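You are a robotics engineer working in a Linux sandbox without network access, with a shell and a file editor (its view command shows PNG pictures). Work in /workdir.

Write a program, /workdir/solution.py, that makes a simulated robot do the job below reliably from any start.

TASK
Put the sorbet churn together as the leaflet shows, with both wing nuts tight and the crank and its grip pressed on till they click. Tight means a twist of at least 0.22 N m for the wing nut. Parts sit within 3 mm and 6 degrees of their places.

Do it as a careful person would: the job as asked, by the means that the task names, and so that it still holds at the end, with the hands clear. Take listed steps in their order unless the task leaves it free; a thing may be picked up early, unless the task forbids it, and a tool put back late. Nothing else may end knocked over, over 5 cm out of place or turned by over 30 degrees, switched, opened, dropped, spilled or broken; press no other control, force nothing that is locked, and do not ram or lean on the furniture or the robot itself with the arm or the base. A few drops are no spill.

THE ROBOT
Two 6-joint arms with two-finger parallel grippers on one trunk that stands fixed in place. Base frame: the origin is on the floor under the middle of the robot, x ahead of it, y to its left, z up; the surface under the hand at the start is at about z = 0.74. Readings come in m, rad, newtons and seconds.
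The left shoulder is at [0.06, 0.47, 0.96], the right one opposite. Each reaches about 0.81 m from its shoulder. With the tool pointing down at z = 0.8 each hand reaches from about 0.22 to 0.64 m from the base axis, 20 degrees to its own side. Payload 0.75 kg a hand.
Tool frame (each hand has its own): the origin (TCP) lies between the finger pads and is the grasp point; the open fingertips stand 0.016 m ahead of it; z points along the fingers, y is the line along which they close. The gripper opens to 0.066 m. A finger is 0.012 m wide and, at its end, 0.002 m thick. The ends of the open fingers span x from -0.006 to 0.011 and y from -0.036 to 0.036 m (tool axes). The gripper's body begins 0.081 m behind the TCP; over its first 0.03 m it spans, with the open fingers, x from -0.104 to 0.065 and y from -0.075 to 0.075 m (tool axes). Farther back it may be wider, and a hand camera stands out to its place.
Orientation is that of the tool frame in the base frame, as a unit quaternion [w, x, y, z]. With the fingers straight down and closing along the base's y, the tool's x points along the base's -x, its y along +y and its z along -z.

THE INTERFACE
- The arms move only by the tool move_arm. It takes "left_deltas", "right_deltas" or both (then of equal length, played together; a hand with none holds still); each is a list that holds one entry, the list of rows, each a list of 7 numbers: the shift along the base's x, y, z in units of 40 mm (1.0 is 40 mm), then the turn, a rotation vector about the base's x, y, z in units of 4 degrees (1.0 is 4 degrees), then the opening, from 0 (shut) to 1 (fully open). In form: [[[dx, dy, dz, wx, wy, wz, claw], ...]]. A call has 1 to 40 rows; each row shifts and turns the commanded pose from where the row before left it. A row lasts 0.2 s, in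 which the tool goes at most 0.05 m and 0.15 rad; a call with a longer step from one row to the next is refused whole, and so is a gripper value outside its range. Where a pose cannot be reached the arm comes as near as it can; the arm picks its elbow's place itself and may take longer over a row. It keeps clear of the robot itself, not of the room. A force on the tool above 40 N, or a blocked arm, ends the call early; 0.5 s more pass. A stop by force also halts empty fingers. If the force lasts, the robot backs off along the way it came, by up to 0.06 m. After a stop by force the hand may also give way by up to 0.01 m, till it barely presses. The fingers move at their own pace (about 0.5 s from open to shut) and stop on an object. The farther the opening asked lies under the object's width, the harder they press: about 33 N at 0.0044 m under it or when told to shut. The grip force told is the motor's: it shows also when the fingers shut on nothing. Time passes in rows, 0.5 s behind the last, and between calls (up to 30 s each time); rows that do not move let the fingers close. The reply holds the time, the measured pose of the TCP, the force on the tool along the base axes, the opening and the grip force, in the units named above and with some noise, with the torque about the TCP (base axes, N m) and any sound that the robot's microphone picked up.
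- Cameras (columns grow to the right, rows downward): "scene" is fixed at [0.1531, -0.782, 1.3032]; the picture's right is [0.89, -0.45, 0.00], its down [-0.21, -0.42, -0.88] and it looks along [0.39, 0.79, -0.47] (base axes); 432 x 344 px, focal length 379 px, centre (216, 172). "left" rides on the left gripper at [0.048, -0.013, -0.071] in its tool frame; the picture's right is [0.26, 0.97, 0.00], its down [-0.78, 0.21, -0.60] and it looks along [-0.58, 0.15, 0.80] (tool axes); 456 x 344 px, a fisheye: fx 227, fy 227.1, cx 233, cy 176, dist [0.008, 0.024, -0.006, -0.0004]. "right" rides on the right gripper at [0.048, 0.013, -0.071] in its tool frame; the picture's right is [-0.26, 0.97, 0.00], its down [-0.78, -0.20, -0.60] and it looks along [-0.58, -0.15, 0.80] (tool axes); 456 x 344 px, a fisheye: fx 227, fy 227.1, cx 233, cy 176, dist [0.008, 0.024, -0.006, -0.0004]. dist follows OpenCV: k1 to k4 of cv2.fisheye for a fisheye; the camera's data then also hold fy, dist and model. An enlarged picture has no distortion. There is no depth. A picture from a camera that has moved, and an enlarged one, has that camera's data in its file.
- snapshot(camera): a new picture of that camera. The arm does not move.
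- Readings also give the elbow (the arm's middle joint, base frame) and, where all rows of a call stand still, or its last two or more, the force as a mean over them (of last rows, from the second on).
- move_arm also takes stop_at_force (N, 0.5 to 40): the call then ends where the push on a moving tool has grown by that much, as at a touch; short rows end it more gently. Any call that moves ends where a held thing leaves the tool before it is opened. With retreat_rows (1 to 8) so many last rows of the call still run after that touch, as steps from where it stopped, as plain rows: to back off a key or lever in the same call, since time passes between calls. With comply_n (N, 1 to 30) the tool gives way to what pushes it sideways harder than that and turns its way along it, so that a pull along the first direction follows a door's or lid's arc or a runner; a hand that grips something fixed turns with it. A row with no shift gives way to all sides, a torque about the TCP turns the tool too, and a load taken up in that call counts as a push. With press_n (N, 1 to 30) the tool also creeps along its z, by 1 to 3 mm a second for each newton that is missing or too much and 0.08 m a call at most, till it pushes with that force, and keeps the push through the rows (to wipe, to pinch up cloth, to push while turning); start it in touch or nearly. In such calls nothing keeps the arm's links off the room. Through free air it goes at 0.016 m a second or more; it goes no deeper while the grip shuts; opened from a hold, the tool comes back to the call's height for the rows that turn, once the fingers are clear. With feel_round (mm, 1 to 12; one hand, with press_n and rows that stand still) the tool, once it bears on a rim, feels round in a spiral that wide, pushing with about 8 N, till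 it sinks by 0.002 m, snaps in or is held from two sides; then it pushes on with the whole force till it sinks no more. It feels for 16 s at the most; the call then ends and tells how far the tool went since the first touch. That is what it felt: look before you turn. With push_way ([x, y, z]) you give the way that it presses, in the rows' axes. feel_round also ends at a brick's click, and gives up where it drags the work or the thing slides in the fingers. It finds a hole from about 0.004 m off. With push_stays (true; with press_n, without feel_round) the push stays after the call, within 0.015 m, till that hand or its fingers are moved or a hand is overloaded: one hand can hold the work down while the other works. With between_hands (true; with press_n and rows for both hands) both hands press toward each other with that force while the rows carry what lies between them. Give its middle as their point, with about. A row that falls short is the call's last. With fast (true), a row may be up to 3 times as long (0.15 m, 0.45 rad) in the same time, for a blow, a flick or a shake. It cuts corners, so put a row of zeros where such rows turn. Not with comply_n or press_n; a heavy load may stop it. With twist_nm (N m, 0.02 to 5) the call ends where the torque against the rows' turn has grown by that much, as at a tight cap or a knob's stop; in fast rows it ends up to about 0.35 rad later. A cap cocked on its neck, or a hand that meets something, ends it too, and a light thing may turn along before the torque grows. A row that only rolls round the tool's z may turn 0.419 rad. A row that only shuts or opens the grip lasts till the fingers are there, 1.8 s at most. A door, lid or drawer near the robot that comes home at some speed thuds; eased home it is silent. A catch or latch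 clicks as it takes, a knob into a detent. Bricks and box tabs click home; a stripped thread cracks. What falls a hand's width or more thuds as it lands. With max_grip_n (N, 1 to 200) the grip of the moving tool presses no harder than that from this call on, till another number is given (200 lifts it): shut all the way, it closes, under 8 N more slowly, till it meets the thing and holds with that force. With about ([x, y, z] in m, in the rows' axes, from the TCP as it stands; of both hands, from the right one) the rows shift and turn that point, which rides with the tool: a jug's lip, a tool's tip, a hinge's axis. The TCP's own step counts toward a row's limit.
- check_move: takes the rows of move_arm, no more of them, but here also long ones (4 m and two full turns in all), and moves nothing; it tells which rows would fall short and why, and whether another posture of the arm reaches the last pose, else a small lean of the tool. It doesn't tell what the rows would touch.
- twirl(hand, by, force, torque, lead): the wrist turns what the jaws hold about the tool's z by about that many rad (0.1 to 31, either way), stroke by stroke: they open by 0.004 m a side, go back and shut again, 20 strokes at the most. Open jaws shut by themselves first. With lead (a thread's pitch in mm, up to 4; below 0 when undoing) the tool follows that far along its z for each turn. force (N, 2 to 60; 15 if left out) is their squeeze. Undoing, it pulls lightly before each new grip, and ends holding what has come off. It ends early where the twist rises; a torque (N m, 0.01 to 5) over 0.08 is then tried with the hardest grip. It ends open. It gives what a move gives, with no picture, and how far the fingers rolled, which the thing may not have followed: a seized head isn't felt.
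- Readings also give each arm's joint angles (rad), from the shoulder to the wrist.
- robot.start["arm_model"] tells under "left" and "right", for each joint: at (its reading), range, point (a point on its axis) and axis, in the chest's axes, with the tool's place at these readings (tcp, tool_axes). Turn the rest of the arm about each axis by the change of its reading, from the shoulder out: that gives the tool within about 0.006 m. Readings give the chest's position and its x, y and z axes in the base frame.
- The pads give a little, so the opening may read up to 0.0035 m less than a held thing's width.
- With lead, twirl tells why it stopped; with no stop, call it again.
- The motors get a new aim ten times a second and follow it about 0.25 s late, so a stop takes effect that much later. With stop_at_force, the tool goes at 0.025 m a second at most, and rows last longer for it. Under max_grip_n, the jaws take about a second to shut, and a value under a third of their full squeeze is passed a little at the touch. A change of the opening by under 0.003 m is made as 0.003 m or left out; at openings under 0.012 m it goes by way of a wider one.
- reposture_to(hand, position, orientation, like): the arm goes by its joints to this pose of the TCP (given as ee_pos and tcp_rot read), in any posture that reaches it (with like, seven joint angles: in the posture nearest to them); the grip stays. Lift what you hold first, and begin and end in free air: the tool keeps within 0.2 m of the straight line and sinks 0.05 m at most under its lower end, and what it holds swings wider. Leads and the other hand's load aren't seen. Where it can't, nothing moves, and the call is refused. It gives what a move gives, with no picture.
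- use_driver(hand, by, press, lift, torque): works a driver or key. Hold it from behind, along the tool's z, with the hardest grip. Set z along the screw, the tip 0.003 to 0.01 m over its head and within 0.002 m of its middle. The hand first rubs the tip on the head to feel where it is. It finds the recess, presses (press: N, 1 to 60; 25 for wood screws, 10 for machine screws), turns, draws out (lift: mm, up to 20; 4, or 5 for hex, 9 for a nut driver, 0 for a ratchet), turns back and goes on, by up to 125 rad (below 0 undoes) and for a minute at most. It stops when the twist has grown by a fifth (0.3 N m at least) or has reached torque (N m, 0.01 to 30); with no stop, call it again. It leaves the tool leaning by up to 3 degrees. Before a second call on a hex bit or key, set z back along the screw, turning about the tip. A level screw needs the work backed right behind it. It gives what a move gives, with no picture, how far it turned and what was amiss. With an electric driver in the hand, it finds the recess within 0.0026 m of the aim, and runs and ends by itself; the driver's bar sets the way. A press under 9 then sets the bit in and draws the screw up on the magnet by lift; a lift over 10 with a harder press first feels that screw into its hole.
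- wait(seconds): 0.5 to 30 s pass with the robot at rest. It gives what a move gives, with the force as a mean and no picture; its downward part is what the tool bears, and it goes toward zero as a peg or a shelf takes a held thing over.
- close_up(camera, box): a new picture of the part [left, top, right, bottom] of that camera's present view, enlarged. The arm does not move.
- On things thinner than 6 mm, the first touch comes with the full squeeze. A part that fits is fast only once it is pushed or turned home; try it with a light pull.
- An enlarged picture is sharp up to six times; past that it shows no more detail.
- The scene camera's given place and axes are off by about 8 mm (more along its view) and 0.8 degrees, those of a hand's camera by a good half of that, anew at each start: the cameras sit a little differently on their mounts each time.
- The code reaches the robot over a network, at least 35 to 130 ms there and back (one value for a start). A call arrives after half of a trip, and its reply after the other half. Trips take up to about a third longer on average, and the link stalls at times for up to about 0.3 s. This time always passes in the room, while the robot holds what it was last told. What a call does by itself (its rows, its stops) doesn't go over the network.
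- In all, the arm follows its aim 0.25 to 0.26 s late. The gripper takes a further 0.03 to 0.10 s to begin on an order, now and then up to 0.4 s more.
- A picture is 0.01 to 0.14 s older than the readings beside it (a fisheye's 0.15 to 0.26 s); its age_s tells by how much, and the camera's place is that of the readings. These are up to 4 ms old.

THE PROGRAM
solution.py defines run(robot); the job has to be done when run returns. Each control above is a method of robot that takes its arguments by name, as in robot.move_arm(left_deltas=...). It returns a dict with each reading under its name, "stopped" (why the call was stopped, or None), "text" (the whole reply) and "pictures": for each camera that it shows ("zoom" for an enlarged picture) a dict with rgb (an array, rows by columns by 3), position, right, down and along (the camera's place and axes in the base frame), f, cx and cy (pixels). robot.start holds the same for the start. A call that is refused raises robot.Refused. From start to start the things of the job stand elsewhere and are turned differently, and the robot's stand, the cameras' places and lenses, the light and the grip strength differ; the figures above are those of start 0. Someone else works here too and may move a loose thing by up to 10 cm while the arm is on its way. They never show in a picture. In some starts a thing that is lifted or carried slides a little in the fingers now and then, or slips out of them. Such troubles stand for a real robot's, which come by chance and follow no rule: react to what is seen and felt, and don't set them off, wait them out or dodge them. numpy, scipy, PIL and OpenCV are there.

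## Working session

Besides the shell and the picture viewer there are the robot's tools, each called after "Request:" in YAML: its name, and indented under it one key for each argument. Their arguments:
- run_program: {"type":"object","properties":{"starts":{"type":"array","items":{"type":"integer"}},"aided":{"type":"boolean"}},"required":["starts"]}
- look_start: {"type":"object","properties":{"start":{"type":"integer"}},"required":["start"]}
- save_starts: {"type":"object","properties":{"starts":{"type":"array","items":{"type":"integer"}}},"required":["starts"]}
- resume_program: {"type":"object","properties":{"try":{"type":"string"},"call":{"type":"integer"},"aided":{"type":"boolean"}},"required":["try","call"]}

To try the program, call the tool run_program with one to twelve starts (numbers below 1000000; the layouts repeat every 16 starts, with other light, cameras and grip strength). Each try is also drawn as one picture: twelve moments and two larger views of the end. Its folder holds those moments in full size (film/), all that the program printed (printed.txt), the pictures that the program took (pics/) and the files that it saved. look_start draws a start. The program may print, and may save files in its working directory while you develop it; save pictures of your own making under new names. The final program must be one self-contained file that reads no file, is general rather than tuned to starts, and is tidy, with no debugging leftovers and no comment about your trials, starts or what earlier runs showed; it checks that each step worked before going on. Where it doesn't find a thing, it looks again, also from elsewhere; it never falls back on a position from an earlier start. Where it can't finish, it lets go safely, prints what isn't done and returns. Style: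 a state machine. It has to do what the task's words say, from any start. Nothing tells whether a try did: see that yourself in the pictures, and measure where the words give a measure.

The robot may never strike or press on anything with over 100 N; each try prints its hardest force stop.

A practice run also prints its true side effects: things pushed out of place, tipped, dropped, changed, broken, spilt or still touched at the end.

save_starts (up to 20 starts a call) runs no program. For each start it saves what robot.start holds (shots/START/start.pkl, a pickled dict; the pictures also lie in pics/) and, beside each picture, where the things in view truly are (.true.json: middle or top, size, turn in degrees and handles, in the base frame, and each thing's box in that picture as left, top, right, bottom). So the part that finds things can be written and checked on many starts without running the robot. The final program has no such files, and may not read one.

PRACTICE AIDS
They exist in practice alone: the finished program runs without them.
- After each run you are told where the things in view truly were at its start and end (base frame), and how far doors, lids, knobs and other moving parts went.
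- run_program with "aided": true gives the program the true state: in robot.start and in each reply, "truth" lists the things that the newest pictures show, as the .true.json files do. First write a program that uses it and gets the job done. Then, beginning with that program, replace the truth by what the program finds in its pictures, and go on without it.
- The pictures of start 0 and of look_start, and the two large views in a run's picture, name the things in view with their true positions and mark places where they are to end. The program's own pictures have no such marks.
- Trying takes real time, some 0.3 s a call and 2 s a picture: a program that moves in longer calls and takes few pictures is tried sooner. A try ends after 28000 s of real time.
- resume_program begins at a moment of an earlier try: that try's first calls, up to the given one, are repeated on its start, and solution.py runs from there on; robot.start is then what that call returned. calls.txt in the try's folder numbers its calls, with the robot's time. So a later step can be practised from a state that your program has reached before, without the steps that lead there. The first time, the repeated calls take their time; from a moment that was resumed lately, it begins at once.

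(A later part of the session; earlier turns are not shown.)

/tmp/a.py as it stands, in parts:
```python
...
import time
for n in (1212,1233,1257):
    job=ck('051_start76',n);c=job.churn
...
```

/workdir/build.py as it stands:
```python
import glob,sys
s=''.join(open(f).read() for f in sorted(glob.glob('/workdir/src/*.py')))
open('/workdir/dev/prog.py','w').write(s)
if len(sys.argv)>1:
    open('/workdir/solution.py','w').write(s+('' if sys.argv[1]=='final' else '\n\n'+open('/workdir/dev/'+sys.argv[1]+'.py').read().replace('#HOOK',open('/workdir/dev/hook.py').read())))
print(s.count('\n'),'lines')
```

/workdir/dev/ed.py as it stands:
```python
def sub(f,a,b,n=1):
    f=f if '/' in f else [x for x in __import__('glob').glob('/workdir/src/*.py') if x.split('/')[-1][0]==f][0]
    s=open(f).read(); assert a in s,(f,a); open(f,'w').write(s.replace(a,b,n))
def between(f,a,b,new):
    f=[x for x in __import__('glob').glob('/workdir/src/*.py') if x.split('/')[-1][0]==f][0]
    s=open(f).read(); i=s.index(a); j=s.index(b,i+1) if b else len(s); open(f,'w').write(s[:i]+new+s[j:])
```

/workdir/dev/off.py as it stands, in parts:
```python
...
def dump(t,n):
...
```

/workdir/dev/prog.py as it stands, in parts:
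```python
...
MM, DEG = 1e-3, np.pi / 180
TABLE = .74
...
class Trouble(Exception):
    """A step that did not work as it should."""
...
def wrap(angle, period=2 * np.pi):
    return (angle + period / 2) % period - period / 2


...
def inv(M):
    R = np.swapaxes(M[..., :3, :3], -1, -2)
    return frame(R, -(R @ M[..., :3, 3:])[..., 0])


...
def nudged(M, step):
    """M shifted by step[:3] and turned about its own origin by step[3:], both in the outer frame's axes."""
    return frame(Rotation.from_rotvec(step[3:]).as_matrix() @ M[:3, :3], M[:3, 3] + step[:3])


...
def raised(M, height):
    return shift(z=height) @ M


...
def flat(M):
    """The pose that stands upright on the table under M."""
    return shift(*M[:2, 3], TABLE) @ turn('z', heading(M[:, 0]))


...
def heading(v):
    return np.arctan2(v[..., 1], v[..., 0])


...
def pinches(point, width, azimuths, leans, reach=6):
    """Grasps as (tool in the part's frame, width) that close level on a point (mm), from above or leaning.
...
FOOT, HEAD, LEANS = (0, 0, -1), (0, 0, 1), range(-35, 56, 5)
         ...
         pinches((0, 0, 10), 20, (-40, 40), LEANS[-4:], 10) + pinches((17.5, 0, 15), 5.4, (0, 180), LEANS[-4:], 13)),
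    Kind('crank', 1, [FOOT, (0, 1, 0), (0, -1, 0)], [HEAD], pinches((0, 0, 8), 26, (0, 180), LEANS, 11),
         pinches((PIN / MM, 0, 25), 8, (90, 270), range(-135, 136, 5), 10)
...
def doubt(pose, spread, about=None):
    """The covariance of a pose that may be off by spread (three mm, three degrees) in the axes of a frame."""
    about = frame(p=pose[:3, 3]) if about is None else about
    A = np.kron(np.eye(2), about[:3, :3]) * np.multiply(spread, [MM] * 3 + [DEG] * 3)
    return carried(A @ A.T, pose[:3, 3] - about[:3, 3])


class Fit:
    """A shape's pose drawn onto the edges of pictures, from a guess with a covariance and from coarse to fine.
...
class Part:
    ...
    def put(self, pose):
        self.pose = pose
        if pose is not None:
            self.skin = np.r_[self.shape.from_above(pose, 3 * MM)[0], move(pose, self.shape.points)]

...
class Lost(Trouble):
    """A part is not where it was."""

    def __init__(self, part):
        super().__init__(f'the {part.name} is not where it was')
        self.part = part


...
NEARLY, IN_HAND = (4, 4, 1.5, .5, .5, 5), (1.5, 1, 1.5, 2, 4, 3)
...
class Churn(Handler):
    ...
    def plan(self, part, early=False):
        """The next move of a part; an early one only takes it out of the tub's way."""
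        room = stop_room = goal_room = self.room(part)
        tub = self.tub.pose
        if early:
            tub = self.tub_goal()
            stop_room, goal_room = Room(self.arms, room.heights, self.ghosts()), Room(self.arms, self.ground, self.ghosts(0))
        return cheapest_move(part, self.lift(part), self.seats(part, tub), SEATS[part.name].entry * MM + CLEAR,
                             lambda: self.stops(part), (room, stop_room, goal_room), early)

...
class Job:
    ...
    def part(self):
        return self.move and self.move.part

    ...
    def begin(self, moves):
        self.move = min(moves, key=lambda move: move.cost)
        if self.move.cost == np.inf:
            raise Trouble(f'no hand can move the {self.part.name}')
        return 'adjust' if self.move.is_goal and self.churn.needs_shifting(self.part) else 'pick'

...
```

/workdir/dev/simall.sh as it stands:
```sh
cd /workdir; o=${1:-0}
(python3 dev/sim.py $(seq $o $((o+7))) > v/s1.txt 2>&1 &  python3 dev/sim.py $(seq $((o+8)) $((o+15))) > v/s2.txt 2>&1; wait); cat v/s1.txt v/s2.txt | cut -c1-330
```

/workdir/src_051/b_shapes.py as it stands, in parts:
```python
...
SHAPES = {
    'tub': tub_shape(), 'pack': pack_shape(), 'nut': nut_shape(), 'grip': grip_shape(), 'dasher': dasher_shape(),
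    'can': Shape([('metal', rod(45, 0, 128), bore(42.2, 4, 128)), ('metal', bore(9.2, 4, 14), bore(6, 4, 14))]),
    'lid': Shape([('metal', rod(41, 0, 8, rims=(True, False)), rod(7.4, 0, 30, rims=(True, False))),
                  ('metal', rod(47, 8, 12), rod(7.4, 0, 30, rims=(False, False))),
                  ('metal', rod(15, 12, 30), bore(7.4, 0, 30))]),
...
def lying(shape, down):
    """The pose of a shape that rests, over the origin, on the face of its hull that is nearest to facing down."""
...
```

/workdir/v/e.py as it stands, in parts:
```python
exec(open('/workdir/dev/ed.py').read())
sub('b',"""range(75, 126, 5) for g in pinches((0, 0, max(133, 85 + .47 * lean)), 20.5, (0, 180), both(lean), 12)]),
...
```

```bash
cd /workdir; for s in 85 77; do n=$(grep -n "TROUBLE insert the nut" runs/051_start$s/log.txt | head -1 | cut -d: -f1); echo "---- $s"; sed -n "$((n-60)),$((n+130))p" runs/051_start$s/log.txt | grep -v "^     miss" | sed "s/\['stops so far[^]]*\]//" | awk '/^  fit.*nut/{n++; if(n>2) next} !/^  fit/{n=0} {print}' | cut -c1-170 | grep -v "wait r" | head -75; done
```

```text
---- 85
#918 t1275 move r  n6 d[ 4.2  1.8 77.2] p[ 769.6 -330.8  808.4] F[22.4, 6.2, -10.4] T0.09 q0.20 gap18.8 
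  fit687 #920 nut q0.60 d[ 0.2 -0.2  0.4  0.2 -0.4 -0.9] sd[0.6 0.2 0.1 0.6 0.4 0.3] at[ 778.  -320.1  793.5] y7.6
== set_down #920 cpu209
#921 t1284 move r  n32 d[-300.3 -157.2   -4.5] p[ 472.8 -487.3  823.9] F[14.6, 2.8, -7.6] T0.06 q2.43 gap18.8 
  fit688 #923 nut q0.62 d[ 0.   0.2 -0.2  0.2  0.1  0.1] sd[0.4 0.4 0.1 0.4 0.6 0.3] at[ 476.9 -493.9  809.4] y-119.9
#924 t1286 move r  n5 d[ -7.9  -0.9 -56.6] p[ 466.8 -489.2  780.8] F[1.4, 0.3, 3.6] T-0.22 q2.50 gap18.8 
#925 t1287 move r  n2 d[  3.7   1.8 -18.1] p[ 467.9 -488.3  760.5] F[-2.3, -1.3, 4.1] T-0.24 q2.53 gap18.8 
#926 t1288 move r  n1 d[ 1.   0.8 -8.3] p[ 467.6 -488.2  755.3] F[-10.1, -1.6, 9.8] T-0.21 q2.53 gap18.8 
#927 t1289 move r  n1 d[0. 0. 0.] p[ 470.2 -488.9  755.7] F[-7.4, -2.4, 7.6] T-0.16 q2.53 gap35.6 
#928 t1291 move r  n6 d[ 3.5  1.1 66.3] p[ 472.8 -486.5  807.2] F[11.8, 3.1, -7.7] T0.15 q2.48 gap35.8 
  fit689 #930 nut q0.53 d[-1.   0.1 -0.  -0.  -0.1 -0.3] sd[0.3 0.4 0.3 0.3 0.3 0.2] at[ 473.  -493.9  740. ] y-120.3
== choose #930 cpu210
== pick nut right cost2.9 lean0/0 [ 473.  -493.9]->[ 514.7 -176.5] #930 cpu210
#931 t1299 move r  n30 d[-3.7 -6.7  8. ] p[ 468.  -490.8  818.6] F[12.7, -0.5, -5.4] T0.06 q-1.18 gap35.8 
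  fit690 #933 nut q0.61 d[-0.6 -0.7  0.3  0.5  0.4  0.2] sd[0.2 0.2 0.6 0.4 0.4 0.2] at[ 472.5 -494.6  740.3] y-120.1
#934 t1301 move r  n2 d[ -1.   -2.1 -30.7] p[ 466.5 -492.8  795.6] F[-9.0, 0.6, 2.3] T-0.03 q-1.14 gap35.8 
#935 t1302 move r  n1 d[  2.1  -1.9 -15.5] p[ 469.5 -494.   780.4] F[-7.5, 1.5, 3.9] T0.02 q-1.14 gap35.8 
#936 t1303 move r  n1 d[ -2.5   0.3 -12. ] p[ 469.  -494.2  771.1] F[-2.3, 0.5, 5.7] T0.12 q-1.14 gap35.8 
#937 t1303 move r  n1 d[-0.3  0.6 -8.9] p[ 470.5 -491.6  763.7] F[0.0, 1.1, 6.6] T0.0 q-1.14 gap35.7 
#938 t1304 move r  n1 d[-1.7 -3.5 -1.4] p[ 470.4 -491.6  762.6] F[-1.0, 1.2, 7.0] T0.09 q-1.15 gap35.7 
#939 t1305 move r  n1 d[-1.1 -2.7  1.1] p[ 468.4 -497.8  761.9] F[2.0, 0.4, 3.8] T0.07 q-1.14 gap35.8 
#940 t1306 move r  n1 d[2.6 4.1 1.7] p[ 467.6 -497.   761.6] F[-2.5, 0.7, 2.1] T-0.06 q-1.13 gap35.8 
#941 t1307 move r  n1 d[1.3 3.  0.7] p[ 468.3 -495.2  761.4] F[-1.4, -0.6, 3.1] T0.06 q-1.14 gap35.8 
#942 t1308 move r  n1 d[0. 0. 0.] p[ 468.4 -494.8  761.4] F[-5.8, 0.0, 2.4] T-0.09 q-1.14 gap18.8 
#943 t1309 move r  n6 d[ 2.9  0.5 62.7] p[ 466.8 -493.4  812.6] F[1.5, -0.4, -9.2] T-0.13 q-1.14 gap18.8 
  fit691 #945 nut q0.60 d[1.  0.4 0.1 0.3 0.2 0.3] sd[0.2 0.3 0.4 0.6 0.5 0.2] at[ 471.4 -493.7  791.6] y-119.8
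== insert #945 cpu211
#946 t1314 move r  n15 d[ 41.1 314.6 154.4] p[ 516.5 -180.8  974.3] F[-18.8, -10.9, -4.9] T-0.02 q-1.30 gap17.5 
#947 t1316 move r  n8 d[0. 0. 0.] p[ 515.9 -179.8  974.5] F[-18.2, -10.3, -5.6] T-0.01 q1.60 gap17.5 
#948 t1319 move r  n8 d[0. 0. 0.] p[ 515.5 -179.6  974.7] F[-19.0, -10.8, -5.6] T0.01 q-1.29 gap17.5 
  fit692 #950 whole q0.27 d[ 1.8  1.7  0.4  0.3 -0.2  0. ] sd[0.4 0.3 0.4 0.1 0.1 0.1] at[437.1 -96.1 741.3] y-44.5
  fit693 #950 whole q0.29 d[ 2.3  1.7 -0.   0.4 -0.4  0.3] sd[0.4 0.3 0.3 0.1 0.1 0.1] at[437.6 -96.  740.9] y-44.3
  fit694 #951 whole q0.46 d[-1.7 -1.4 -7.8 -0.   0.3  0.2] sd[0.4 0.8 0.5 0.1 0.1 0.1] at[433.6 -99.1 733.1] y-44.3
  fit695 #951 nut q0.16 d[ 3.4  1.3 -1.6 -3.1  0.5  2.9] sd[0.3 0.3 0.2 0.7 0.8 0.3] at[ 522.3 -176.9  952.2] y-71.8
  fit696 #951 nut q0.15 d[ 0.6  0.4 -1.   0.9  2.4 -2.2] sd[0.2 0.3 0.2 0.8 0.7 0.5] at[ 519.3 -177.1  952.8] y-77.2
  TROUBLE insert the nut does not sit in the fingers as it should
== recover #951 cpu213
#952 t1323 move r  n1 d[ 0.3  0.  12.8] p[ 516.2 -179.4  987.3] F[-17.7, -11.9, -7.2] T0.03 q-1.29 gap17.5 
  fit702 #954 nut q0.32 d[-0.   1.  -0.2 -1.  -2.5 -2.8] sd[0.4 0.5 0.6 0.8 1.2 0.4] at[ 519.4 -176.8  966.1] y-77.5
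  fit703 #954 nut q0.14 d[  1.3   0.    0.4  -1.6   2.1 -12. ] sd[0.3 0.7 1.1 1.7 0.9 0.4] at[ 520.6 -177.2  966.8] y-86.7
== insert #954 cpu214
#955 t1326 move r  n1 d[-6.  -0.7  9.5] p[ 511.4 -178.5  985.8] F[20.9, 14.0, 4.5] T-0.01 q-1.30 gap17.5 
#956 t1328 move r  n8 d[0. 0. 0.] p[ 510.3 -179.9  985.1] F[-1.0, -1.9, -5.8] T-0.01 q1.60 gap17.5 
#957 t1330 move r  n8 d[0. 0. 0.] p[ 510.7 -179.4  984.3] F[13.6, 9.2, 0.0] T0.02 q-1.30 gap17.5 
  fit717 #959 whole q0.28 d[ 0.9  0.8  0.9 -0.1  0.3 -0.3] sd[0.4 0.3 0.3 0.1 0.1 0.1] at[436.1 -97.  741.9] y-44.9
  fit718 #959 whole q0.27 d[ 0.9  0.6  1.1 -0.2  0.3 -0.4] sd[0.4 0.3 0.4 0.1 0.1 0.1] at[436.1 -97.2 742. ] y-44.9
  fit719 #960 whole q0.47 d[-2.1 -0.3 -7.1 -0.1  0.4  0.2] sd[0.4 0.7 0.5 0.1 0.1 0.1] at[433.1 -98.1 733.9] y-44.4
  fit720 #960 nut q0.31 d[-1.8 -0.3  0.5  1.  -0.2  1.8] sd[0.2 0.3 0.2 0.8 0.8 0.4] at[ 513.  -177.2  963.7] y-72.4
  fit721 #960 nut q0.28 d[-1.7 -0.8  0.2 -2.4 -0.5  0.6] sd[0.2 0.3 0.2 0.6 0.7 0.4] at[ 512.9 -177.   963.6] y-73.5
  TROUBLE insert the nut does not sit in the fingers as it should
== recover #960 cpu217
  fit727 #961 nut q0.32 d[-0.7  1.2  0.3  0.9  0.6  2.1] sd[0.3 0.5 0.6 1.  1.2 0.4] at[ 514.2 -175.9  963.7] y-72.0
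  fit728 #961 nut q0.30 d[-0.5  0.5  0.3 -3.3 -0.4  1.6] sd[0.3 0.4 0.6 1.  1.1 0.5] at[ 514.2 -175.9  963.9] y-72.4
== insert #961 cpu218
#962 t1336 move r  n1 d[  0.4   2.  -19.3] p[ 510.5 -179.   978.3] F[-17.0, -11.1, -5.3] T0.03 q-1.29 gap17.5 
#963 t1338 move r  n8 d[0. 0. 0.] p[ 510.4 -178.8  977.5] F[0.5, -0.5, 2.2] T0.03 q1.60 gap17.5 
#964 t1340 move r  n8 d[0. 0. 0.] p[ 510.8 -179.1  977.2] F[-13.7, -8.1, -3.4] T-0.03 q-1.28 gap17.5 
  fit742 #966 whole q0.27 d[ 1.6  1.4 -0.1  0.2 -0.1  0.1] sd[0.4 0.2 0.3 0.1 0.1 0.1] at[436.9 -96.3 740.9] y-44.5
  fit743 #966 whole q0.26 d[ 0.8  0.6  0.8 -0.2  0.3 -0.3] sd[0.4 0.3 0.3 0.1 0.1 0.1] at[436.  -97.1 741.8] y-44.8
  fit744 #967 whole q0.46 d[-1.8 -0.5 -7.4  0.   0.3  0.1] sd[0.4 0.7 0.5 0.1 0.1 0.1] at[433.5 -98.3 733.5] y-44.4
  fit745 #967 nut q0.28 d[-1.9  0.3  0.1 -1.5  0.2 -1.7] sd[0.2 0.3 0.2 0.6 0.8 0.5] at[ 512.8 -176.5  956.2] y-76.6
  fit746 #967 nut q0.28 d[-2.2  0.5 -0.  -3.2  0.5 -2.6] sd[0.2 0.3 0.2 0.7 0.8 0.5] at[ 512.3 -175.7  956.3] y-77.5
  TROUBLE insert the nut does not sit in the fingers as it should
== recover #967 cpu221
#968 t1345 move r  n1 d[ 0.2  0.  10.3] p[ 510.7 -178.8  988. ] F[-18.7, -11.3, -6.7] T-0.05 q-1.29 gap17.5 
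  fit752 #970 nut q0.31 d[-0.6  1.2  0.3  0.7  0.3  2.7] sd[0.4 0.4 0.6 1.  1.3 0.5] at[ 514.  -175.3  967.2] y-71.7
  fit753 #970 nut q0.29 d[-0.5  0.5  0.4 -3.3 -0.4  2. ] sd[0.4 0.5 0.6 1.  1.2 0.5] at[ 513.9 -175.3  967.5] y-72.4
== put_back #970 cpu222
#971 t1352 move l  n19 d[-200.6  491.8    1.4] p[ 196.   673.7 1145. ] F[4.7, 7.7, 6.1] T-0.01 q0.00 gap65.6 
#972 t1357 move r  n21 d[ -12.9 -148.8 -171.5] p[ 495.9 -326.4  819.9] F[4.1, 2.0, 3.2] T-0.05 q0.29 gap17.5 
  fit767 #974 nut q0.25 d[ 0.6  0.3 -1.9  0.4  1.6 -5.3] sd[0.5 0.4 0.7 1.3 0.8 0.8] at[ 501.8 -326.6  797.1] y175.1
  fit768 #974 nut q0.24 d[ -0.3   0.2  -1.6   1.1   6.  -11.5] sd[0.5 0.3 0.7 1.1 0.8 0.6] at[ 501.7 -326.6  797.5] y169.0
#975 t1361 move r  n5 d[  6.2   2.2 -32.3] p[ 499.5 -326.3  787.2] F[-7.3, -2.5, 3.8] T-0.03 q0.32 gap17.5 
#976 t1362 move r  n2 d[  1.1   0.1 -19.2] p[ 500.3 -326.4  767.4] F[-11.0, -3.5, 2.9] T-0.12 q0.31 gap17.5 
#977 t1362 move r  n1 d[ 0.5  0.1 -9.4] p[ 502.7 -326.2  764.1] F[-11.3, -4.0, 12.9] T-0.07 q0.31 gap17.5 
---- 77
#987 t1412 move r  n1 d[ 1.4  2.3 21.2] p[ 444.4 -155.8  955.3] F[13.9, 11.7, 0.5] T0.03 q-2.71 gap52.1 
#988 t1413 move r  n1 d[ -1.9  -1.5 -23. ] p[ 443.1 -156.   946.1] F[1.4, 0.9, 4.9] T0.05 q-2.71 gap52.1 
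#989 t1414 move r  n1 d[0. 0. 0.] p[ 443.1 -155.9  944.9] F[-3.9, -2.1, 2.4] T0.02 q-2.70 gap25.2 
#990 t1419 move r {'twist_nm': 0.4} n40 d[0. 0. 0.] p[ 440.1 -155.5  942.6] F[-3.3, -2.5, -3.0] T0.03 q-1.85 gap25.4 ['stopped in row 21 (right hand): the torque grew by 
#991 t1420 move r  n1 d[0. 0. 0.] p[ 440.2 -155.9  942.7] F[-5.5, -4.1, -3.0] T-0.03 q-1.85 gap52.3 
#992 t1421 move r  n1 d[ 0.9  0.7 22.7] p[ 441.4 -155.   952.8] F[2.5, 2.2, -6.8] T0.03 q-1.85 gap52.3 
  fit779 #994 nut q0.54 d[-0.4  0.   0.8  0.5  0.3  6.2] sd[0.2 0.2 0.4 0.4 0.4 0.4] at[ 440.3 -157.4  924.8] y13.0
#995 t1424 move r  n6 d[-0.5 -0.4 55.3] p[ 442.3 -153.6 1011.5] F[-0.2, 0.5, -5.7] T-0.01 q-1.85 gap52.3 
#996 t1426 move r  n1 d[0. 0. 0.] p[ 441.9 -153.6 1011.8] F[3.0, 3.4, 2.2] T-0.04 q-1.85 gap66.0 
#997 t1428 move r  n8 d[-150.6   29.6   64.7] p[ 291.8 -122.2 1083.7] F[5.7, 13.1, 5.3] T-0.12 q-0.75 gap66.0 
  fit780 #999 whole q0.48 d[ 0.2 -0.4 -0.1  0.2 -0.2 -0. ] sd[0.4 0.4 0.4 0.2 0.1 0.1] at[367.2 -72.3 739.9] y130.7
  fit781 #999 whole q0.47 d[ 2.3 -0.3 -0.3  0.2 -0.2  3.3] sd[0.4 0.4 0.4 0.2 0.2 0.1] at[367.3 -72.3 739.7] y130.8
  fit782 #999 whole q0.18 d[ 3.7  3.  -0.4  0.1 -0.   1.1] sd[0.5 0.5 0.6 0.2 0.2 0.3] at[378.1 -59.1 698.5] y128.6
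  fit783 #999 whole q0.13 d[ 6.9  1.5 -0.6 -0.   0.   2.7] sd[0.5 0.5 0.5 0.2 0.2 0.3] at[362.6 -80.4 780.5] y130.2
  fit784 #999 whole q0.49 d[ 0.2  0.1  0.1  0.1 -0.   0. ] sd[0.4 0.4 0.4 0.2 0.1 0.1] at[367.3 -72.3 740. ] y130.8
  fit785 #999 whole q0.46 d[ 0.1 -0.3  0.1 -0.1 -0.1  9. ] sd[0.4 0.4 0.4 0.2 0.1 0.1] at[367.3 -72.6 740.1] y-49.3
  fit786 #999 whole q0.48 d[ 0.4  0.2 -0.2  0.1 -0.1 -8.9] sd[0.4 0.4 0.4 0.1 0.2 0.1] at[367.5 -72.2 739.7] y130.8
  fit787 #999 whole q0.28 d[-0.1 -0.2  0.2 -0.1 -0.   0.9] sd[0.4 0.5 0.5 0.2 0.2 0.3] at[367.  -72.5 740.1] y-66.3
  fit788 #999 whole q0.29 d[ 0.2  0.4 -0.1  0.1 -0.  -1.2] sd[0.4 0.5 0.5 0.2 0.2 0.3] at[367.4 -71.9 739.8] y147.5
  fit789 #999 whole q0.47 d[ 0.1  0.3 -0.1  0.1 -0.   0.1] sd[0.4 0.4 0.4 0.1 0.1 0.1] at[367.4 -72.  739.9] y130.8
  fit790 #999 whole q0.47 d[ 0.1  0.4 -0.1  0.  -0.1  9. ] sd[0.4 0.4 0.4 0.2 0.1 0.1] at[367.5 -71.9 739.9] y130.8
  fit791 #999 whole q0.48 d[ 0.2  0.1 -0.   0.  -0.  -9. ] sd[0.4 0.4 0.4 0.2 0.1 0.1] at[367.5 -72.2 740. ] y130.7
  fit792 #1000 whole q0.50 d[-0.2  0.4 -0.1  0.   0.   0.1] sd[0.3 0.3 0.2 0.1 0.1 0.1] at[367.4 -71.8 739.9] y130.8
== choose #1000 cpu218
== choose #1000 cpu218
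== pick nut right cost1.5 lean0/0 [ 373.5 -307.9]->[293.1  11.5] #1000 cpu218
#1001 t1439 move r  n12 d[  82.4 -185.3 -278.9] p[ 372.7 -309.1  814.8] F[2.0, 0.8, 5.3] T0.02 q-1.24 gap36.0 
  fit793 #1003 nut q0.52 d[-0.3  0.2 -0.9 -0.   0.   0.8] sd[0.1 0.3 0.6 0.4 0.4 0.3] at[ 373.2 -307.6  739.1] y99.1
#1004 t1442 move r  n2 d[  2.5   2.8 -19.9] p[ 373.  -308.3  794.3] F[-2.0, -1.9, 4.6] T-0.11 q-1.23 gap36.0 
#1005 t1443 move r  n2 d[  1.2   0.7 -17.2] p[ 376.3 -307.4  778. ] F[1.3, 0.4, 4.7] T-0.1 q-1.23 gap36.0 
#1006 t1443 move r  n1 d[ -1.7  -0.2 -11.8] p[ 373.8 -306.6  765.4] F[2.8, 1.1, 5.3] T0.09 q-1.25 gap36.0 
#1007 t1444 move r  n1 d[ 2.3 -0.1 -5.6] p[ 371.7 -309.   757.5] F[-5.5, -3.8, 5.4] T-0.09 q-1.24 gap36.0 
#1008 t1445 move r  n1 d[3.3 2.2 3.3] p[ 375. -307.  759.] F[-6.2, -2.8, 1.8] T0.07 q-1.23 gap36.0 
#1009 t1446 move r  n1 d[0. 0. 0.] p[ 375.4 -306.8  759.1] F[-4.5, -2.7, 1.5] T0.02 q-1.23 gap18.7 
#1010 t1448 move r  n6 d[ 2.9  1.1 62.2] p[ 376.2 -307.3  815.7] F[-0.1, -0.2, -8.7] T0.07 q-1.24 gap18.7 
  fit794 #1012 nut q0.60 d[-0.3  0.2  2.   0.5  1.5 -0.4] sd[0.1 0.3 0.4 0.6 0.5 0.2] at[ 374.4 -307.5  797.7] y98.6
== insert #1012 cpu218
#1013 t1455 move r  n21 d[-84.4 319.4 144.8] p[299.8  12.2 964.2] F[-6.8, -16.1, -2.4] T0.0 q-1.70 gap18.7 
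#1014 t1457 move r  n8 d[0. 0. 0.] p[298.8  14.7 964.2] F[-3.2, -4.8, -0.1] T-0.03 q1.19 gap18.7 
#1015 t1459 move r  n8 d[0. 0. 0.] p[298.5  15.2 961.3] F[4.5, 8.5, 3.1] T0.0 q-1.69 gap18.2 
  fit795 #1017 whole q0.48 d[-0.3 -1.3  2.1 -0.4 -0.1  0.1] sd[0.4 0.3 0.2 0.1 0.2 0.1] at[367.1 -73.1 742. ] y130.9
  fit796 #1018 whole q0.34 d[ 2.2  0.9  2.  -0.2  0.3  0.6] sd[0.3 0.5 0.5 0.1 0.1 0.1] at[369.6 -70.9 741.8] y131.4
  fit797 #1018 whole q0.35 d[ 2.2  0.7  1.5 -0.2  0.2  0.6] sd[0.2 0.5 0.5 0.1 0.1 0.1] at[369.6 -71.1 741.4] y131.4
  fit798 #1018 nut q0.23 d[ 2.5  1.5  0.4 -2.5 -3.9 -4.7] sd[0.3 0.3 0.3 0.8 0.8 0.3] at[299.3  14.8 944.2] y156.4
  fit799 #1018 nut q0.21 d[ 2.5  1.3 -0.1 -3.7 -6.4 -5. ] sd[0.3 0.3 0.3 0.8 0.8 0.3] at[298.8  14.8 943.7] y155.9
  TROUBLE insert the nut does not sit in the fingers as it should
== recover #1018 cpu221
#1019 t1464 move r  n2 d[-0.   0.  21.6] p[298.   13.8 985.1] F[-9.5, -17.1, -5.0] T0.01 q-1.70 gap18.2 
  fit805 #1021 nut q0.21 d[-0.5  1.  -1.4 -2.8  3.4 -6.1] sd[0.5 0.4 0.7 1.  1.1 0.3] at[295.8  12.9 966.2] y155.0
  fit806 #1021 nut q0.61 d[  0.9  -0.5   0.2  -2.4  -5.9 -14.2] sd[0.3 0.3 0.4 0.6 0.5 0.2] at[296.7  11.6 967.8] y147.0
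== insert #1021 cpu222
#1022 t1468 move r  n5 d[-4.2 -1.8 10.4] p[296.1  13.9 983. ] F[10.6, 20.9, 3.2] T-0.01 q-1.42 gap18.2 
#1023 t1470 move r  n8 d[0. 0. 0.] p[295.8  14.3 985.1] F[9.2, 19.6, 3.5] T-0.01 q1.48 gap18.2 
#1024 t1473 move r  n8 d[0. 0. 0.] p[296.3  13.9 982.1] F[7.9, 16.7, 1.2] T-0.05 q-1.41 gap18.2 
  fit820 #1026 whole q0.51 d[-0.3 -0.1  1.6 -0.  -0.1 -0.1] sd[0.4 0.4 0.3 0.1 0.1 0.1] at[367.1 -71.9 741.5] y130.7
  fit821 #1027 whole q0.38 d[ 2.1  1.9  3.5 -0.1  0.1  0.3] sd[0.2 0.4 0.3 0.1 0.1 0.1] at[369.5 -69.9 743.3] y131.1
  fit822 #1027 whole q0.37 d[ 2.1  1.9  3.5 -0.1  0.1  0.3] sd[0.2 0.4 0.3 0.1 0.1 0.1] at[369.5 -69.9 743.3] y131.1
  fit823 #1027 nut q0.51 d[-0.1 -0.4 -0.5 -0.5  1.1 -0.1] sd[0.2 0.3 0.2 0.6 0.6 0.3] at[295.1  12.2 964.1] y130.7
#1028 t1477 move r  n2 d[ -1.9  -0.5 -17.4] p[292.8  12.7 964.5] F[10.2, 23.1, 2.8] T-0.01 q-1.41 gap18.0 
#1029 t1478 move r  n1 d[ 2.6  0.5 -8.9] p[293.4  13.1 965.8] F[-5.3, -13.0, -4.6] T-0.02 q-1.41 gap18.0 
  fit824 #1031 whole q0.51 d[-0.8 -0.9  1.5 -0.3  0.2  0.1] sd[0.4 0.4 0.3 0.2 0.2 0.1] at[366.5 -72.7 741.4] y130.9
  fit825 #1032 whole q0.35 d[ 2.   1.5  3.3 -0.3  0.2  0.5] sd[0.2 0.4 0.4 0.1 0.1 0.1] at[369.4 -70.3 743.1] y131.3
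  fit826 #1032 whole q0.35 d[ 1.9  1.2  3.1 -0.3  0.3  0.5] sd[0.2 0.4 0.4 0.1 0.1 0.1] at[369.3 -70.6 742.9] y131.3
  fit827 #1032 nut q0.49 d[ 0.5 -0.3 -0.1 -0.1 -0.5  0.5] sd[0.2 0.3 0.2 0.6 0.6 0.3] at[293.   11.1 947.7] y131.9
#1033 t1482 move r  n1 d[-0.  -0.3 -7. ] p[294.7  12.6 962.5] F[-5.8, -10.5, -2.3] T0.02 q-1.41 gap18.0 
#1034 t1483 move r  n1 d[-2.2  1.4 -2.3] p[294.5  13.4 960.3] F[2.8, 4.3, 3.4] T0.01 q-1.40 gap18.0 
#1035 t1484 move r  n1 d[-0.9 -0.4  0.5] p[294.2  13.3 959.8] F[2.8, 4.5, 3.9] T0.0 q-1.40 gap18.0 
#1036 t1485 move r  n1 d[-0.3  0.5 -2.8] p[293.5  13.4 958.1] F[3.1, 6.2, 4.1] T-0.02 q-1.41 gap18.0 
#1037 t1486 move r  n1 d[ 0.5 -0.2 -5.8] p[293.8  14.  954.8] F[1.3, 1.0, 3.8] T0.0 q-1.41 gap18.0 
== screw #1037 cpu226
#1038 t1488 move r {'press_n': 3, 'push_way': [0, 0, -1]} n5 d[0. 0. 0.] p[294.   13.4 949.2] F[2.3, 2.7, 9.6] T0.02 q-1.41 gap18.0 
#1039 t1490 move r {'twist_nm': 0.15, 'press_n': 3, 'push_way': [0, 0, -1]} n11 d[0. 0. 0.] p[295.8  12.3 948.2] F[2.9, 4.8, 15.7] T0.07 q1.73 gap17.8 
#1040 t1492 move r  n2 d[0.  0.  7.5] p[295.6  12.1 948.3] F[-6.6, -15.3, -2.3] T0.05 q1.73 gap17.8 
#1041 t1493 move r  n1 d[0. 0. 0.] p[295.9  12.  948.2] F[3.9, 7.5, 2.7] T0.02 q1.73 gap51.6 
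  fit828 #1043 nut q0.48 d[ 0.6 -0.6  0.7 -0.4  0.3 -9.1] sd[0.2 0.2 0.4 0.4 0.4 0.3] at[294.9  12.4 930.8] y-57.6
```

```bash
cd /workdir; grep -n "^class Kind" -A26 src/b_shapes.py | cut -d- -f2-; grep -n "FOOT.*=" src/b_shapes.py; grep -l "crank q" runs/051_start*/log.txt >/dev/null; for f in runs/046_start*/log.txt runs/051_start*/log.txt; do awk -v f=${f:5:11} '/^== pick crank/{p=1;next} p&&/^  fit.* crank /{print f, $0; p=0}' $f; done | cut -c1-150
```

```text
240:class Kind:
    """What parts of one sort share: shape, turns about z that leave it alike, ways to rest and grasps.

    Rough grasps serve only to move it over the table, and poor ones only where no other will do. A part that swings
    is left to hang upright in the fingers.
    """

    def __init__(self, name, symmetry, usual, other, grasps, rough=(), poor=(), swings=False):
        self.name, self.shape, self.swings = name, SHAPES[name], swings
        self.alike = turn('z', np.arange(symmetry) * 2 * np.pi / symmetry)
        self.rests = [lying(self.shape, down) for down in usual + other]
        self.usual = self.rests[:len(usual)]
        self.grasps, self.widths = (np.array(column) for column in zip(*grasps, *rough, *poor))
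        self.fitting = np.arange(len(self.grasps)) < len(grasps)
        self.poor = np.arange(len(self.grasps)) >= len(grasps) + len(rough)

    def yaws(self, rest):
        """The turns on the table under which a resting part looks different."""
        period = 360 / len(self.alike) if abs(rest[2, 2]) > .99 else 360
        return np.arange(0, period, min(15, .3 / self.shape.radius) if period > 15 else 15) * DEG


FOOT, HEAD, LEANS = (0, 0, -1), (0, 0, 1), range(-35, 56, 5)
KINDS = {kind.name: kind for kind in (
    Kind('tub', 2, [FOOT], [], [(turn('z', a * DEG) @ grasp, width) for a in (-55, -40, -25, -11, 11, 25, 40, 55)
                                for grasp, width in pinches((0, 91, 130), 11, (0, 180), range(-30, 51, 10), 8)]),
    Kind('can', 24, [FOOT], [(1, 0, 0), HEAD], pinches((0, 43.6, 116), 3, (0, 180), LEANS)),
262:FOOT, HEAD, LEANS = (0, 0, -1), (0, 0, 1), range(-35, 56, 5)
046_start64   fit670 #1190 crank q0.47 d[ 0.9 -0.5  1.   1.3 -0.6 -0.3] sd[0.2 0.1 0.3 0.3 0.4 0.2] at[ 618.1 -246.   754.8] y-128.2
046_start64   fit674 #1212 crank q0.47 d[-0.5 -1.7  1.1 -0.3 -1.8 -0.4] sd[0.1 0.3 0.2 0.4 0.2 0.5] at[ 492.9 -466.3  756. ] y178.9
046_start64   fit678 #1233 crank q0.62 d[-0.9 -1.1 -0.2 -0.2 -0.2 -0.4] sd[0.1 0.1 0.4 0.4 0.4 0.1] at[ 361.9 -365.   742.6] y-91.1
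046_start65   fit1068 #1321 crank q0.63 d[-0.4  1.5 -1.3  0.3  0.2 -0. ] sd[0.2 0.1 0.3 0.2 0.3 0.1] at[ 571.2 -301.2  738.9] y-179.7
046_start67   fit691 #1049 crank q0.42 d[-1.   1.1 -1.6  1.8  2.7 -1.1] sd[0.1 0.3 0.2 0.4 0.2 0.5] at[ 558.9 -377.6  750.8] y-28.9
046_start67   fit695 #1070 crank q0.58 d[ 0.1  0.4 -0.4 -0.  -0.2 -0.2] sd[0.1 0.1 0.5 0.4 0.3 0.1] at[ 305.6 -323.2  739.7] y-91.6
046_start68   fit688 #1171 crank q0.58 d[-0.8 -0.3 -0.4 -0.4 -0.  -0.4] sd[0.1 0.1 0.3 0.2 0.4 0.1] at[ 536.  -325.4  739.5] y-178.7
046_start69   fit694 #1184 crank q0.65 d[-1.  -0.4  0.7  0.1  0.1 -0. ] sd[0.2 0.1 0.3 0.3 0.3 0.1] at[ 606.5 -363.6  741.7] y173.5
046_start70   fit690 #1038 crank q0.63 d[-0.1  1.8 -2.1 -0.   0.6  0.2] sd[0.1 0.1 0.2 0.2 0.2 0.1] at[ 495.4 -366.3  737.6] y-168.6
046_start71   fit660 #1045 crank q0.42 d[ 2.4  1.1 -0.4  2.  -1.6 -2.1] sd[0.3 0.1 0.2 0.3 0.4 0.5] at[ 498.2 -426.2  752. ] y-124.5
046_start71   fit664 #1070 crank q0.60 d[ 1.3  0.8 -0.7 -0.3  0.1 -0.4] sd[0.1 0.1 0.3 0.4 0.3 0.1] at[ 347.8 -432.6  738.4] y-120.6
046_start72   fit649 #1069 crank q0.63 d[ 0.7  0.4 -1.9 -0.   0.5  0.1] sd[0.1 0.1 0.2 0.2 0.3 0.1] at[ 534.4 -379.5  737.7] y-164.4
046_start73   fit632 #1105 crank q0.50 d[ 1.2  0.8 -1.3  0.1 -1.2 -1.3] sd[0.1 0.1 0.4 0.4 0.3 0.1] at[ 450.9 -299.8  751.7] y-81.2
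046_start73   fit636 #1126 crank q0.50 d[-1.6 -3.8  2.7  0.4 -2.5 -1.6] sd[0.1 0.3 0.2 0.4 0.2 0.5] at[ 532.1 -453.9  754.1] y179.7
046_start73   fit640 #1151 crank q0.60 d[ 0.  -0.1 -1.1  0.1 -0.6 -0.5] sd[0.1 0.1 0.2 0.3 0.2 0.1] at[ 402.3 -324.1  740.8] y-90.3
046_start74   fit758 #1198 crank q0.58 d[ 0.6  0.3 -1.7 -0.   0.5  0.2] sd[0.1 0.1 0.2 0.2 0.3 0.1] at[ 591.  -424.4  738.4] y179.8
046_start75   fit641 #1013 crank q0.59 d[ 0.6 -1.5  1.6 -0.4 -0.5 -0.4] sd[0.1 0.1 0.2 0.3 0.3 0.1] at[ 505.8 -472.   741.3] y-173.6
051_start76   fit778 #1215 crank q0.51 d[ 0.7  1.4 -7.   0.6  1.2 -0. ] sd[0.2 0.1 0.8 0.3 0.4 0.1] at[ 403.6 -377.5  745.8] y-23.3
051_start77   fit877 #1175 crank q0.62 d[ 0.3 -0.6  1.5 -0.   0.2 -0.3] sd[0.1 0.1 0.3 0.2 0.3 0.1] at[ 538.6 -259.4  741.8] y-174.6
051_start78   fit599 #986 crank q0.49 d[-2.5  0.7 -3.3 -0.9  3.1 -1.3] sd[0.1 0.3 0.2 0.3 0.2 0.4] at[ 454.1 -404.   750.2] y13.4
051_start78   fit603 #1007 crank q0.48 d[-0.6 -2.9 -1.   0.2  0.4  1.8] sd[0.2 0.2 0.5 0.3 0.3 0.1] at[ 429.9 -477.   738.5] y-29.9
051_start79   fit746 #1086 crank q0.54 d[ 0.4  0.1  2.6 -1.5 -0.2 -1.2] sd[0.1 0.1 0.3 0.3 0.3 0.2] at[ 427.9 -463.2  754.9] y53.5
051_start79   fit750 #1107 crank q0.56 d[ 0.3  1.8 -0.8  0.6  0.3 -2.6] sd[0.2 0.1 0.5 0.3 0.3 0.1] at[ 497.8 -532.1  742.6] y-4.3
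051_start80   fit788 #1111 crank q0.45 d[ 0.6 -1.4  1.5  1.2 -0.4 -0.5] sd[0.2 0.1 0.3 0.3 0.4 0.3] at[ 618.3 -246.   754.9] y-128.7
051_start80   fit792 #1134 crank q0.38 d[ 1.8  1.5  2.5  1.5  1.1 -2.5] sd[0.2 0.4 0.2 0.4 0.3 0.6] at[ 504.8 -236.5  755.9] y-33.0
051_start80   fit796 #1155 crank q0.63 d[-0.9 -0.9 -0.2  0.  -0.3 -0.7] sd[0.1 0.2 0.3 0.3 0.2 0.1] at[ 359.8 -340.2  742.4] y-90.7
051_start81   fit783 #1213 crank q0.60 d[ 0.6 -0.6 -1.3 -0.1  0.5 -2.9] sd[0.1 0.1 0.2 0.2 0.2 0.1] at[ 571.6 -303.1  738.9] y177.2
051_start82   fit624 #1026 crank q0.40 d[-0.8  0.5 -0.2  0.1 -0.7  0.1] sd[0.1 0.1 0.3 0.4 0.4 0.2] at[ 511.4 -348.9  751.6] y-179.8
051_start82   fit628 #1049 crank q0.47 d[-0.5  1.2  0.1 -0.1 -1.3 -1.6] sd[0.1 0.1 0.3 0.3 0.4 0.2] at[ 513.4 -453.6  750.6] y178.9
051_start82   fit632 #1070 crank q0.54 d[-0.5 -0.5 -0.6 -0.2  0.6  0.3] sd[0.2 0.1 0.5 0.3 0.3 0.1] at[ 589.4 -432.1  737.3] y29.1
051_start83   fit662 #980 crank q0.42 d[-1.1  1.3 -1.6  1.7  2.8 -1. ] sd[0.1 0.3 0.2 0.4 0.2 0.5] at[ 559.4 -377.7  750.9] y-28.4
051_start83   fit666 #1002 crank q0.60 d[ 0.7  0.4  0.1 -0.1 -0.1  0.1] sd[0.1 0.1 0.5 0.4 0.4 0.1] at[ 306.6 -323.7  740. ] y-90.9
051_start84   fit876 #1226 crank q0.60 d[-0.8 -0.9 -0.4 -0.3  0.3 -0.4] sd[0.1 0.1 0.2 0.2 0.3 0.1] at[ 535.3 -324.2  739.8] y-178.5
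051_start85   fit863 #1185 crank q0.61 d[-0.1 -0.6  1.6  0.2 -0.3 -0.2] sd[0.1 0.1 0.2 0.2 0.2 0.1] at[ 606.8 -363.6  741.7] y173.5
051_start86   fit703 #1060 crank q0.61 d[-0.5  1.  -1.6 -0.2  0.6  0.1] sd[0.1 0.1 0.2 0.2 0.2 0.1] at[ 494.4 -366.2  738.3] y-168.8
051_start87   fit652 #1090 crank q0.47 d[-0.6  0.8 -2.4  0.8 -0.4 -1.4] sd[0.2 0.1 0.3 0.4 0.4 0.2] at[ 495.1 -426.2  751.4] y-122.9
051_start87   fit656 #1111 crank q0.51 d[ 0.2  1.4 -1.5 -0.2  0.2  0.2] sd[0.2 0.1 0.6 0.3 0.3 0.1] at[ 587.  -582.8  737.1] y29.4
051_start87   fit663 #1137 crank q0.52 d[ 0.5  0.4 -2.3 -0.2  0.5 -0.1] sd[0.2 0.1 0.6 0.3 0.3 0.1] at[ 581.8 -583.6  737.5] y27.5
```

```bash
cd /workdir; grep -n "^def lying" -A10 src/b_shapes.py | cut -d- -f2-; cat > /tmp/b.py <<'E'
exec(open('/workdir/dev/off.py').read())
shape=SHAPES['crank']
for t,n in (('051_start76',778),('051_start76',781),('051_start78',599),('051_start79',746),('051_start80',788),('051_start80',792),('051_start82',624),('051_start83',662),('046_start73',636),('046_start71',660)):
    name,guess,cov,pose,pics,others=dump(t,n)
    s=np.sign(-guess[2,1]);out=[]
    base=lying(shape,(0,s,0));spot=flat(guess@inv(base))
    for tilt in (0,.035,.07,.1):
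        g=spot@lying(shape,(tilt,s,0))
        g=nudged(g,np.r_[(guess-g)[:2,3],0,0,0,wrap(heading(guess[:,0])-heading(g[:,0]))])
        f=Fit(shape,g,doubt(g,NEARLY),pics,others)
        out.append(f'q{f.quality:.2f} dz{(f.pose-g)[2,3]/MM:5.1f} tilt{-np.arcsin(f.pose[2,0])/DEG:4.1f}/{np.arcsin(f.pose[2,2])/DEG:4.1f}')
    print(t,n,' | '.join(out))
E
python3 /tmp/b.py
```

```text
222:def lying(shape, down):
    """The pose of a shape that rests, over the origin, on the face of its hull that is nearest to facing down."""
    normals = ConvexHull(shape.points).equations[:, :3]
    normal = normals[(normals @ unit(np.array(down, float))).argmax()]
    pose = frame(Rotation.align_vectors([-UP], [normal])[0].as_matrix())
    points = move(pose, shape.points)
    return shift(*-(points.min(0) + points.max(0))[:2] / 2, -points[:, 2].min()) @ pose


def pinches(point, width, azimuths, leans, reach=6):
    """Grasps as (tool in the part's frame, width) that close level on a point (mm), from above or leaning.
051_start76 778 q0.51 dz -7.0 tilt 1.4/-0.0 | q0.51 dz -7.0 tilt 1.4/-0.0 | q0.56 dz -3.0 tilt 4.6/ 0.4 | q0.56 dz -3.0 tilt 4.6/ 0.4
051_start76 781 q0.46 dz -7.3 tilt 1.7/-0.1 | q0.46 dz -7.3 tilt 1.7/-0.1 | q0.55 dz -2.3 tilt 5.1/-0.0 | q0.55 dz -2.3 tilt 5.1/-0.0
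051_start78 599 q0.48 dz -2.7 tilt 3.2/ 0.1 | q0.48 dz -2.7 tilt 3.2/ 0.1 | q0.51 dz -3.1 tilt 4.4/-0.1 | q0.51 dz -3.1 tilt 4.4/-0.1
051_start79 746 q0.53 dz  2.1 tilt 1.2/ 1.0 | q0.53 dz  2.1 tilt 1.2/ 1.0 | q0.54 dz  1.5 tilt 3.7/ 0.9 | q0.54 dz  1.5 tilt 3.7/ 0.9
051_start80 788 q0.44 dz  1.9 tilt 1.3/ 0.5 | q0.44 dz  1.9 tilt 1.3/ 0.5 | q0.45 dz  2.0 tilt 3.8/ 0.2 | q0.45 dz  2.0 tilt 3.8/ 0.2
051_start80 792 q0.34 dz  2.2 tilt 1.5/-0.3 | q0.34 dz  2.2 tilt 1.5/-0.3 | q0.42 dz  3.6 tilt 4.7/-0.3 | q0.42 dz  3.6 tilt 4.7/-0.3
051_start82 624 q0.40 dz -1.1 tilt 0.8/-0.6 | q0.40 dz -1.1 tilt 0.8/-0.6 | q0.40 dz -1.5 tilt 3.9/-0.6 | q0.40 dz -1.5 tilt 3.9/-0.6
051_start83 662 q0.43 dz -1.9 tilt 3.4/-0.3 | q0.43 dz -1.9 tilt 3.4/-0.3 | q0.46 dz -2.4 tilt 4.5/-0.6 | q0.46 dz -2.4 tilt 4.5/-0.6
046_start73 636 q0.50 dz  1.3 tilt 2.8/ 0.3 | q0.50 dz  1.3 tilt 2.8/ 0.3 | q0.53 dz  0.7 tilt 3.8/ 0.1 | q0.53 dz  0.7 tilt 3.8/ 0.1
046_start71 660 q0.42 dz -0.8 tilt 2.6/-0.3 | q0.42 dz -0.8 tilt 2.6/-0.3 | q0.48 dz -1.1 tilt 4.6/-1.0 | q0.48 dz -1.1 tilt 4.6/-1.0
```

```bash
cd /workdir; python3 - <<'E'
exec(open('/workdir/dev/ed.py').read())
sub('b',"[FOOT, (0, 1, 0), (0, -1, 0)], [HEAD], pinches((0, 0, 8), 26","[FOOT, (.07, 1, 0), (.07, -1, 0)], [HEAD], pinches((0, 0, 8), 26")
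sub('f','''    """A part is not where it was."""

    def __init__(self, part):
        super().__init__(f'the {part.name} is not where it was')''','''    """A part has to be looked for."""

    def __init__(self, part, why='is not where it was'):
        super().__init__(f'the {part.name} {why}')''')
sub('i','''raise Trouble(f'no hand can move the {self.part.name}')''','''raise Lost(self.part, 'seems to lie where no hand can move it')''')
sub('h','''        """The next move of a part; an early one only takes it out of the tub's way."""
''','''        """The next move of a part; an early one only takes it out of the tub's way. No part lies under the table."""
        part.put(raised(part.pose, max(TABLE - part.skin[:, 2].min(), 0)))
''')
E
python3 build.py e3; sed -i 's/for n in (1212,1233,1257)/for n in (1212,1233)/; /^    print(. take/d; /^    print(. direct/d; /places,waste/d' /tmp/a.py; python3 /tmp/a.py | cut -c1-200; sh dev/simall.sh | cut -c1-220
```

```text
2477 lines
1212 pick [ 403.  -378.9  752.8] [-0.4 -0.9  0. ] -23.281528008141574 [ 537.4 -445.4  751.9]
 plan 9.36898074826105 [ 506.3 -506.4  753.7] [-0.4 -0.9 -0. ] 12.791218757629395
1233 pick [ 492.1 -481.2  745.5] [-0. -1. -0.] -0.884123629373642 [ 537.4 -445.4  751.9]
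 plan 6.481449640694455 [ 467.2 -392.3  740. ] [0. 0. 1.] 2.891695976257324
224 38 [array([0., 0., 1.]), array([ 0.1,  1. , -0. ]), array([ 0.1, -1. , -0. ])] [array([0., 0., 1.]), array([ 0.1,  1. , -0. ]), array([ 0.1, -1. , -0. ]), array([ 0.,  0., -1.])]
0 45s caR0_0 liR15_15 paR0_0 paR20_20 drawl40e0.86 caR0>0 paR10>10 paR10>10 paL40>40 paR40>40 daL1>90 liR10>10 brL40>40 buR10>10 nuR0>0 nuR20_20 nuR0>0 crR4_4 crR45_45 crR10>10 grR26>60
1 37s caR0_0 liR35_35 paR0_0 paR20_20 paL0_0 drawl40e0.89 caR0>0 paR10>10 paR10>10 paR40>40 paL10_10 paR30>30 daL1>90 liR35>35 brL40>40 buR10>10 nuR0>0 nuR25_25 nuR0>0 crR10>10 grR4_4 grR46>40
2 64s caR0_0 paR0_0 paR10_10 paR10_10 drawl40e1.13 caR0>0 paR0>0 paR0>0 paR20>20 paL30>30 daL1>90 liR10>10 brL30>30 buR5>5 nuR0>0 nuR0_0 nuR0>0 crR4_4 crR40_50 crR0>0 grR11_11 grR41>45
3 35s caR0_0 paR0_0 drawr40e1.22 caR0>0 paR0>0 paR0>0 paR20>20 paL30>30 daL1>90 liR5>5 brL30>30 buR20>20 nuR0>0 nuR0>0 crR4_4 crR45_45 crR5>5 grR35_11 grR46>40
4 31s caR0_0 liR0_0 nuR0_0 paR20_20 drawl40e1.06 caR0>0 paR0>0 paR0>0 paR20>20 paL0_0 paR20>20 daL1>90 liR5>5 brL30>30 buR5>5 nuR0>0 nuR0>0 crR0>0 grR6_6 grR46>40
5 36s caR15_15 paR10_10 paL0_0 drawl40e0.84 caR15>15 paR10>10 paR10>10 paR30>30 paR40>40 daL1>90 liR35>35 brL40>40 buR10>10 nuR0>0 nuR50_50 nuR0>0 crR10>10 grR36>50
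6 17s caR0_0 liR5_5 paR0_0 paR0_0 drawr40e1.26 caR0>0 paR0>0 paR0>0 paR20>20 paR30>30 daL1>90 liR5>5 brL30>30 buR5>5 nuR0>0 nuR0>0 crR0>0 grR46>40
7 29s paR0_0 paR10_10 drawr40e1.20 caR0>0 paR0>0 paR0>0 paR20>20 paR20>20 daL1>90 liR5>5 brL30>30 buR5>5 nuR0>0 nuR0>0 crR45_45 crR0>0 grR41>45
8 21s caR0_0 paR0_0 paL0_0 drawr40e1.18 caR0>0 paR0>0 paR0>0 paR20>20 paL30>30 daL1>90 liR5>5 brL30>30 buR5>5 nuR0>0 nuR0>0 crR0>0 grR46>40
9 48s caR0_0 liR5_5 paR10_10 paL0_0 drawl36e0.78 caR0>0 paR0>0 paR0>0 paR20>20 paL30>30 daL1>90 liR5>5 brL25>25 buR5>5 nuR0>0 nuR0>0 crR4_4 crR45_45 crR0>0 grR41>45
10 19s caR0_0 paR0_0 paR10_10 drawr16e0.86 drawr40e1.21 caR0>0 paR0>0 paR0>0 paR20>20 paR20>20 daL1>90 liR20>20 brL30>30 buR5>5 nuR0>0 nuR25_25 nuR0>0 crR0>0 grR36>50
11 28s paR0_0 paR10_10 drawr40e1.17 caR0>0 paR0>0 paR0>0 paR20>20 paR20>20 daL1>90 liR10>10 brL30>30 buR10>10 nuR0>0 nuR0>0 crR0>0 grR16>70
12 46s caR0_0 liR0_0 paR0_0 nuR5_5 drawr40e1.11 caR0>0 paR0>0 paR0>0 paR20>20 paL0_0 paR20>20 daL1>90 liR5>5 brL30>30 buR5>5 nuR0>0 nuR0>0 crR4_4 crR45_45 crR0>0 grR41>45
13 49s caR0_0 paR0_0 paR20_20 paL0_0 liR40_40 drawl35e0.76 drawr40e1.63 caR0>0 paR0>0 paR0>0 paR30>30 paL0_0 paR20>20 daL1>90 liR5>5 brL30>30 buR15>15 nuR0>0 nuR0>0 crR15>15 grR51>35
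14 55s caR0_0 paR0_0 paR0_0 drawr40e1.22 caR0>0 paR0>0 paR0>0 paR20>20 paL0_0 paR20>20 daL1>90 liR5>5 brL30>30 buR5>5 nuR0>0 nuR0>0 crR4_4 crR45_45 crR0>0 grR20_20 grR46>40
15 35s caR0_0 drawr40e1.25 caR0>0 paR0>0 paR0>0 paR20>20 paL0_0 paR20>20 daL1>90 liR5>5 brL30>30 buR5>5 nuR0>0 nuR0>0 crR1_1 crR45_45 crR0>0 grR30_15 grR41>45
```

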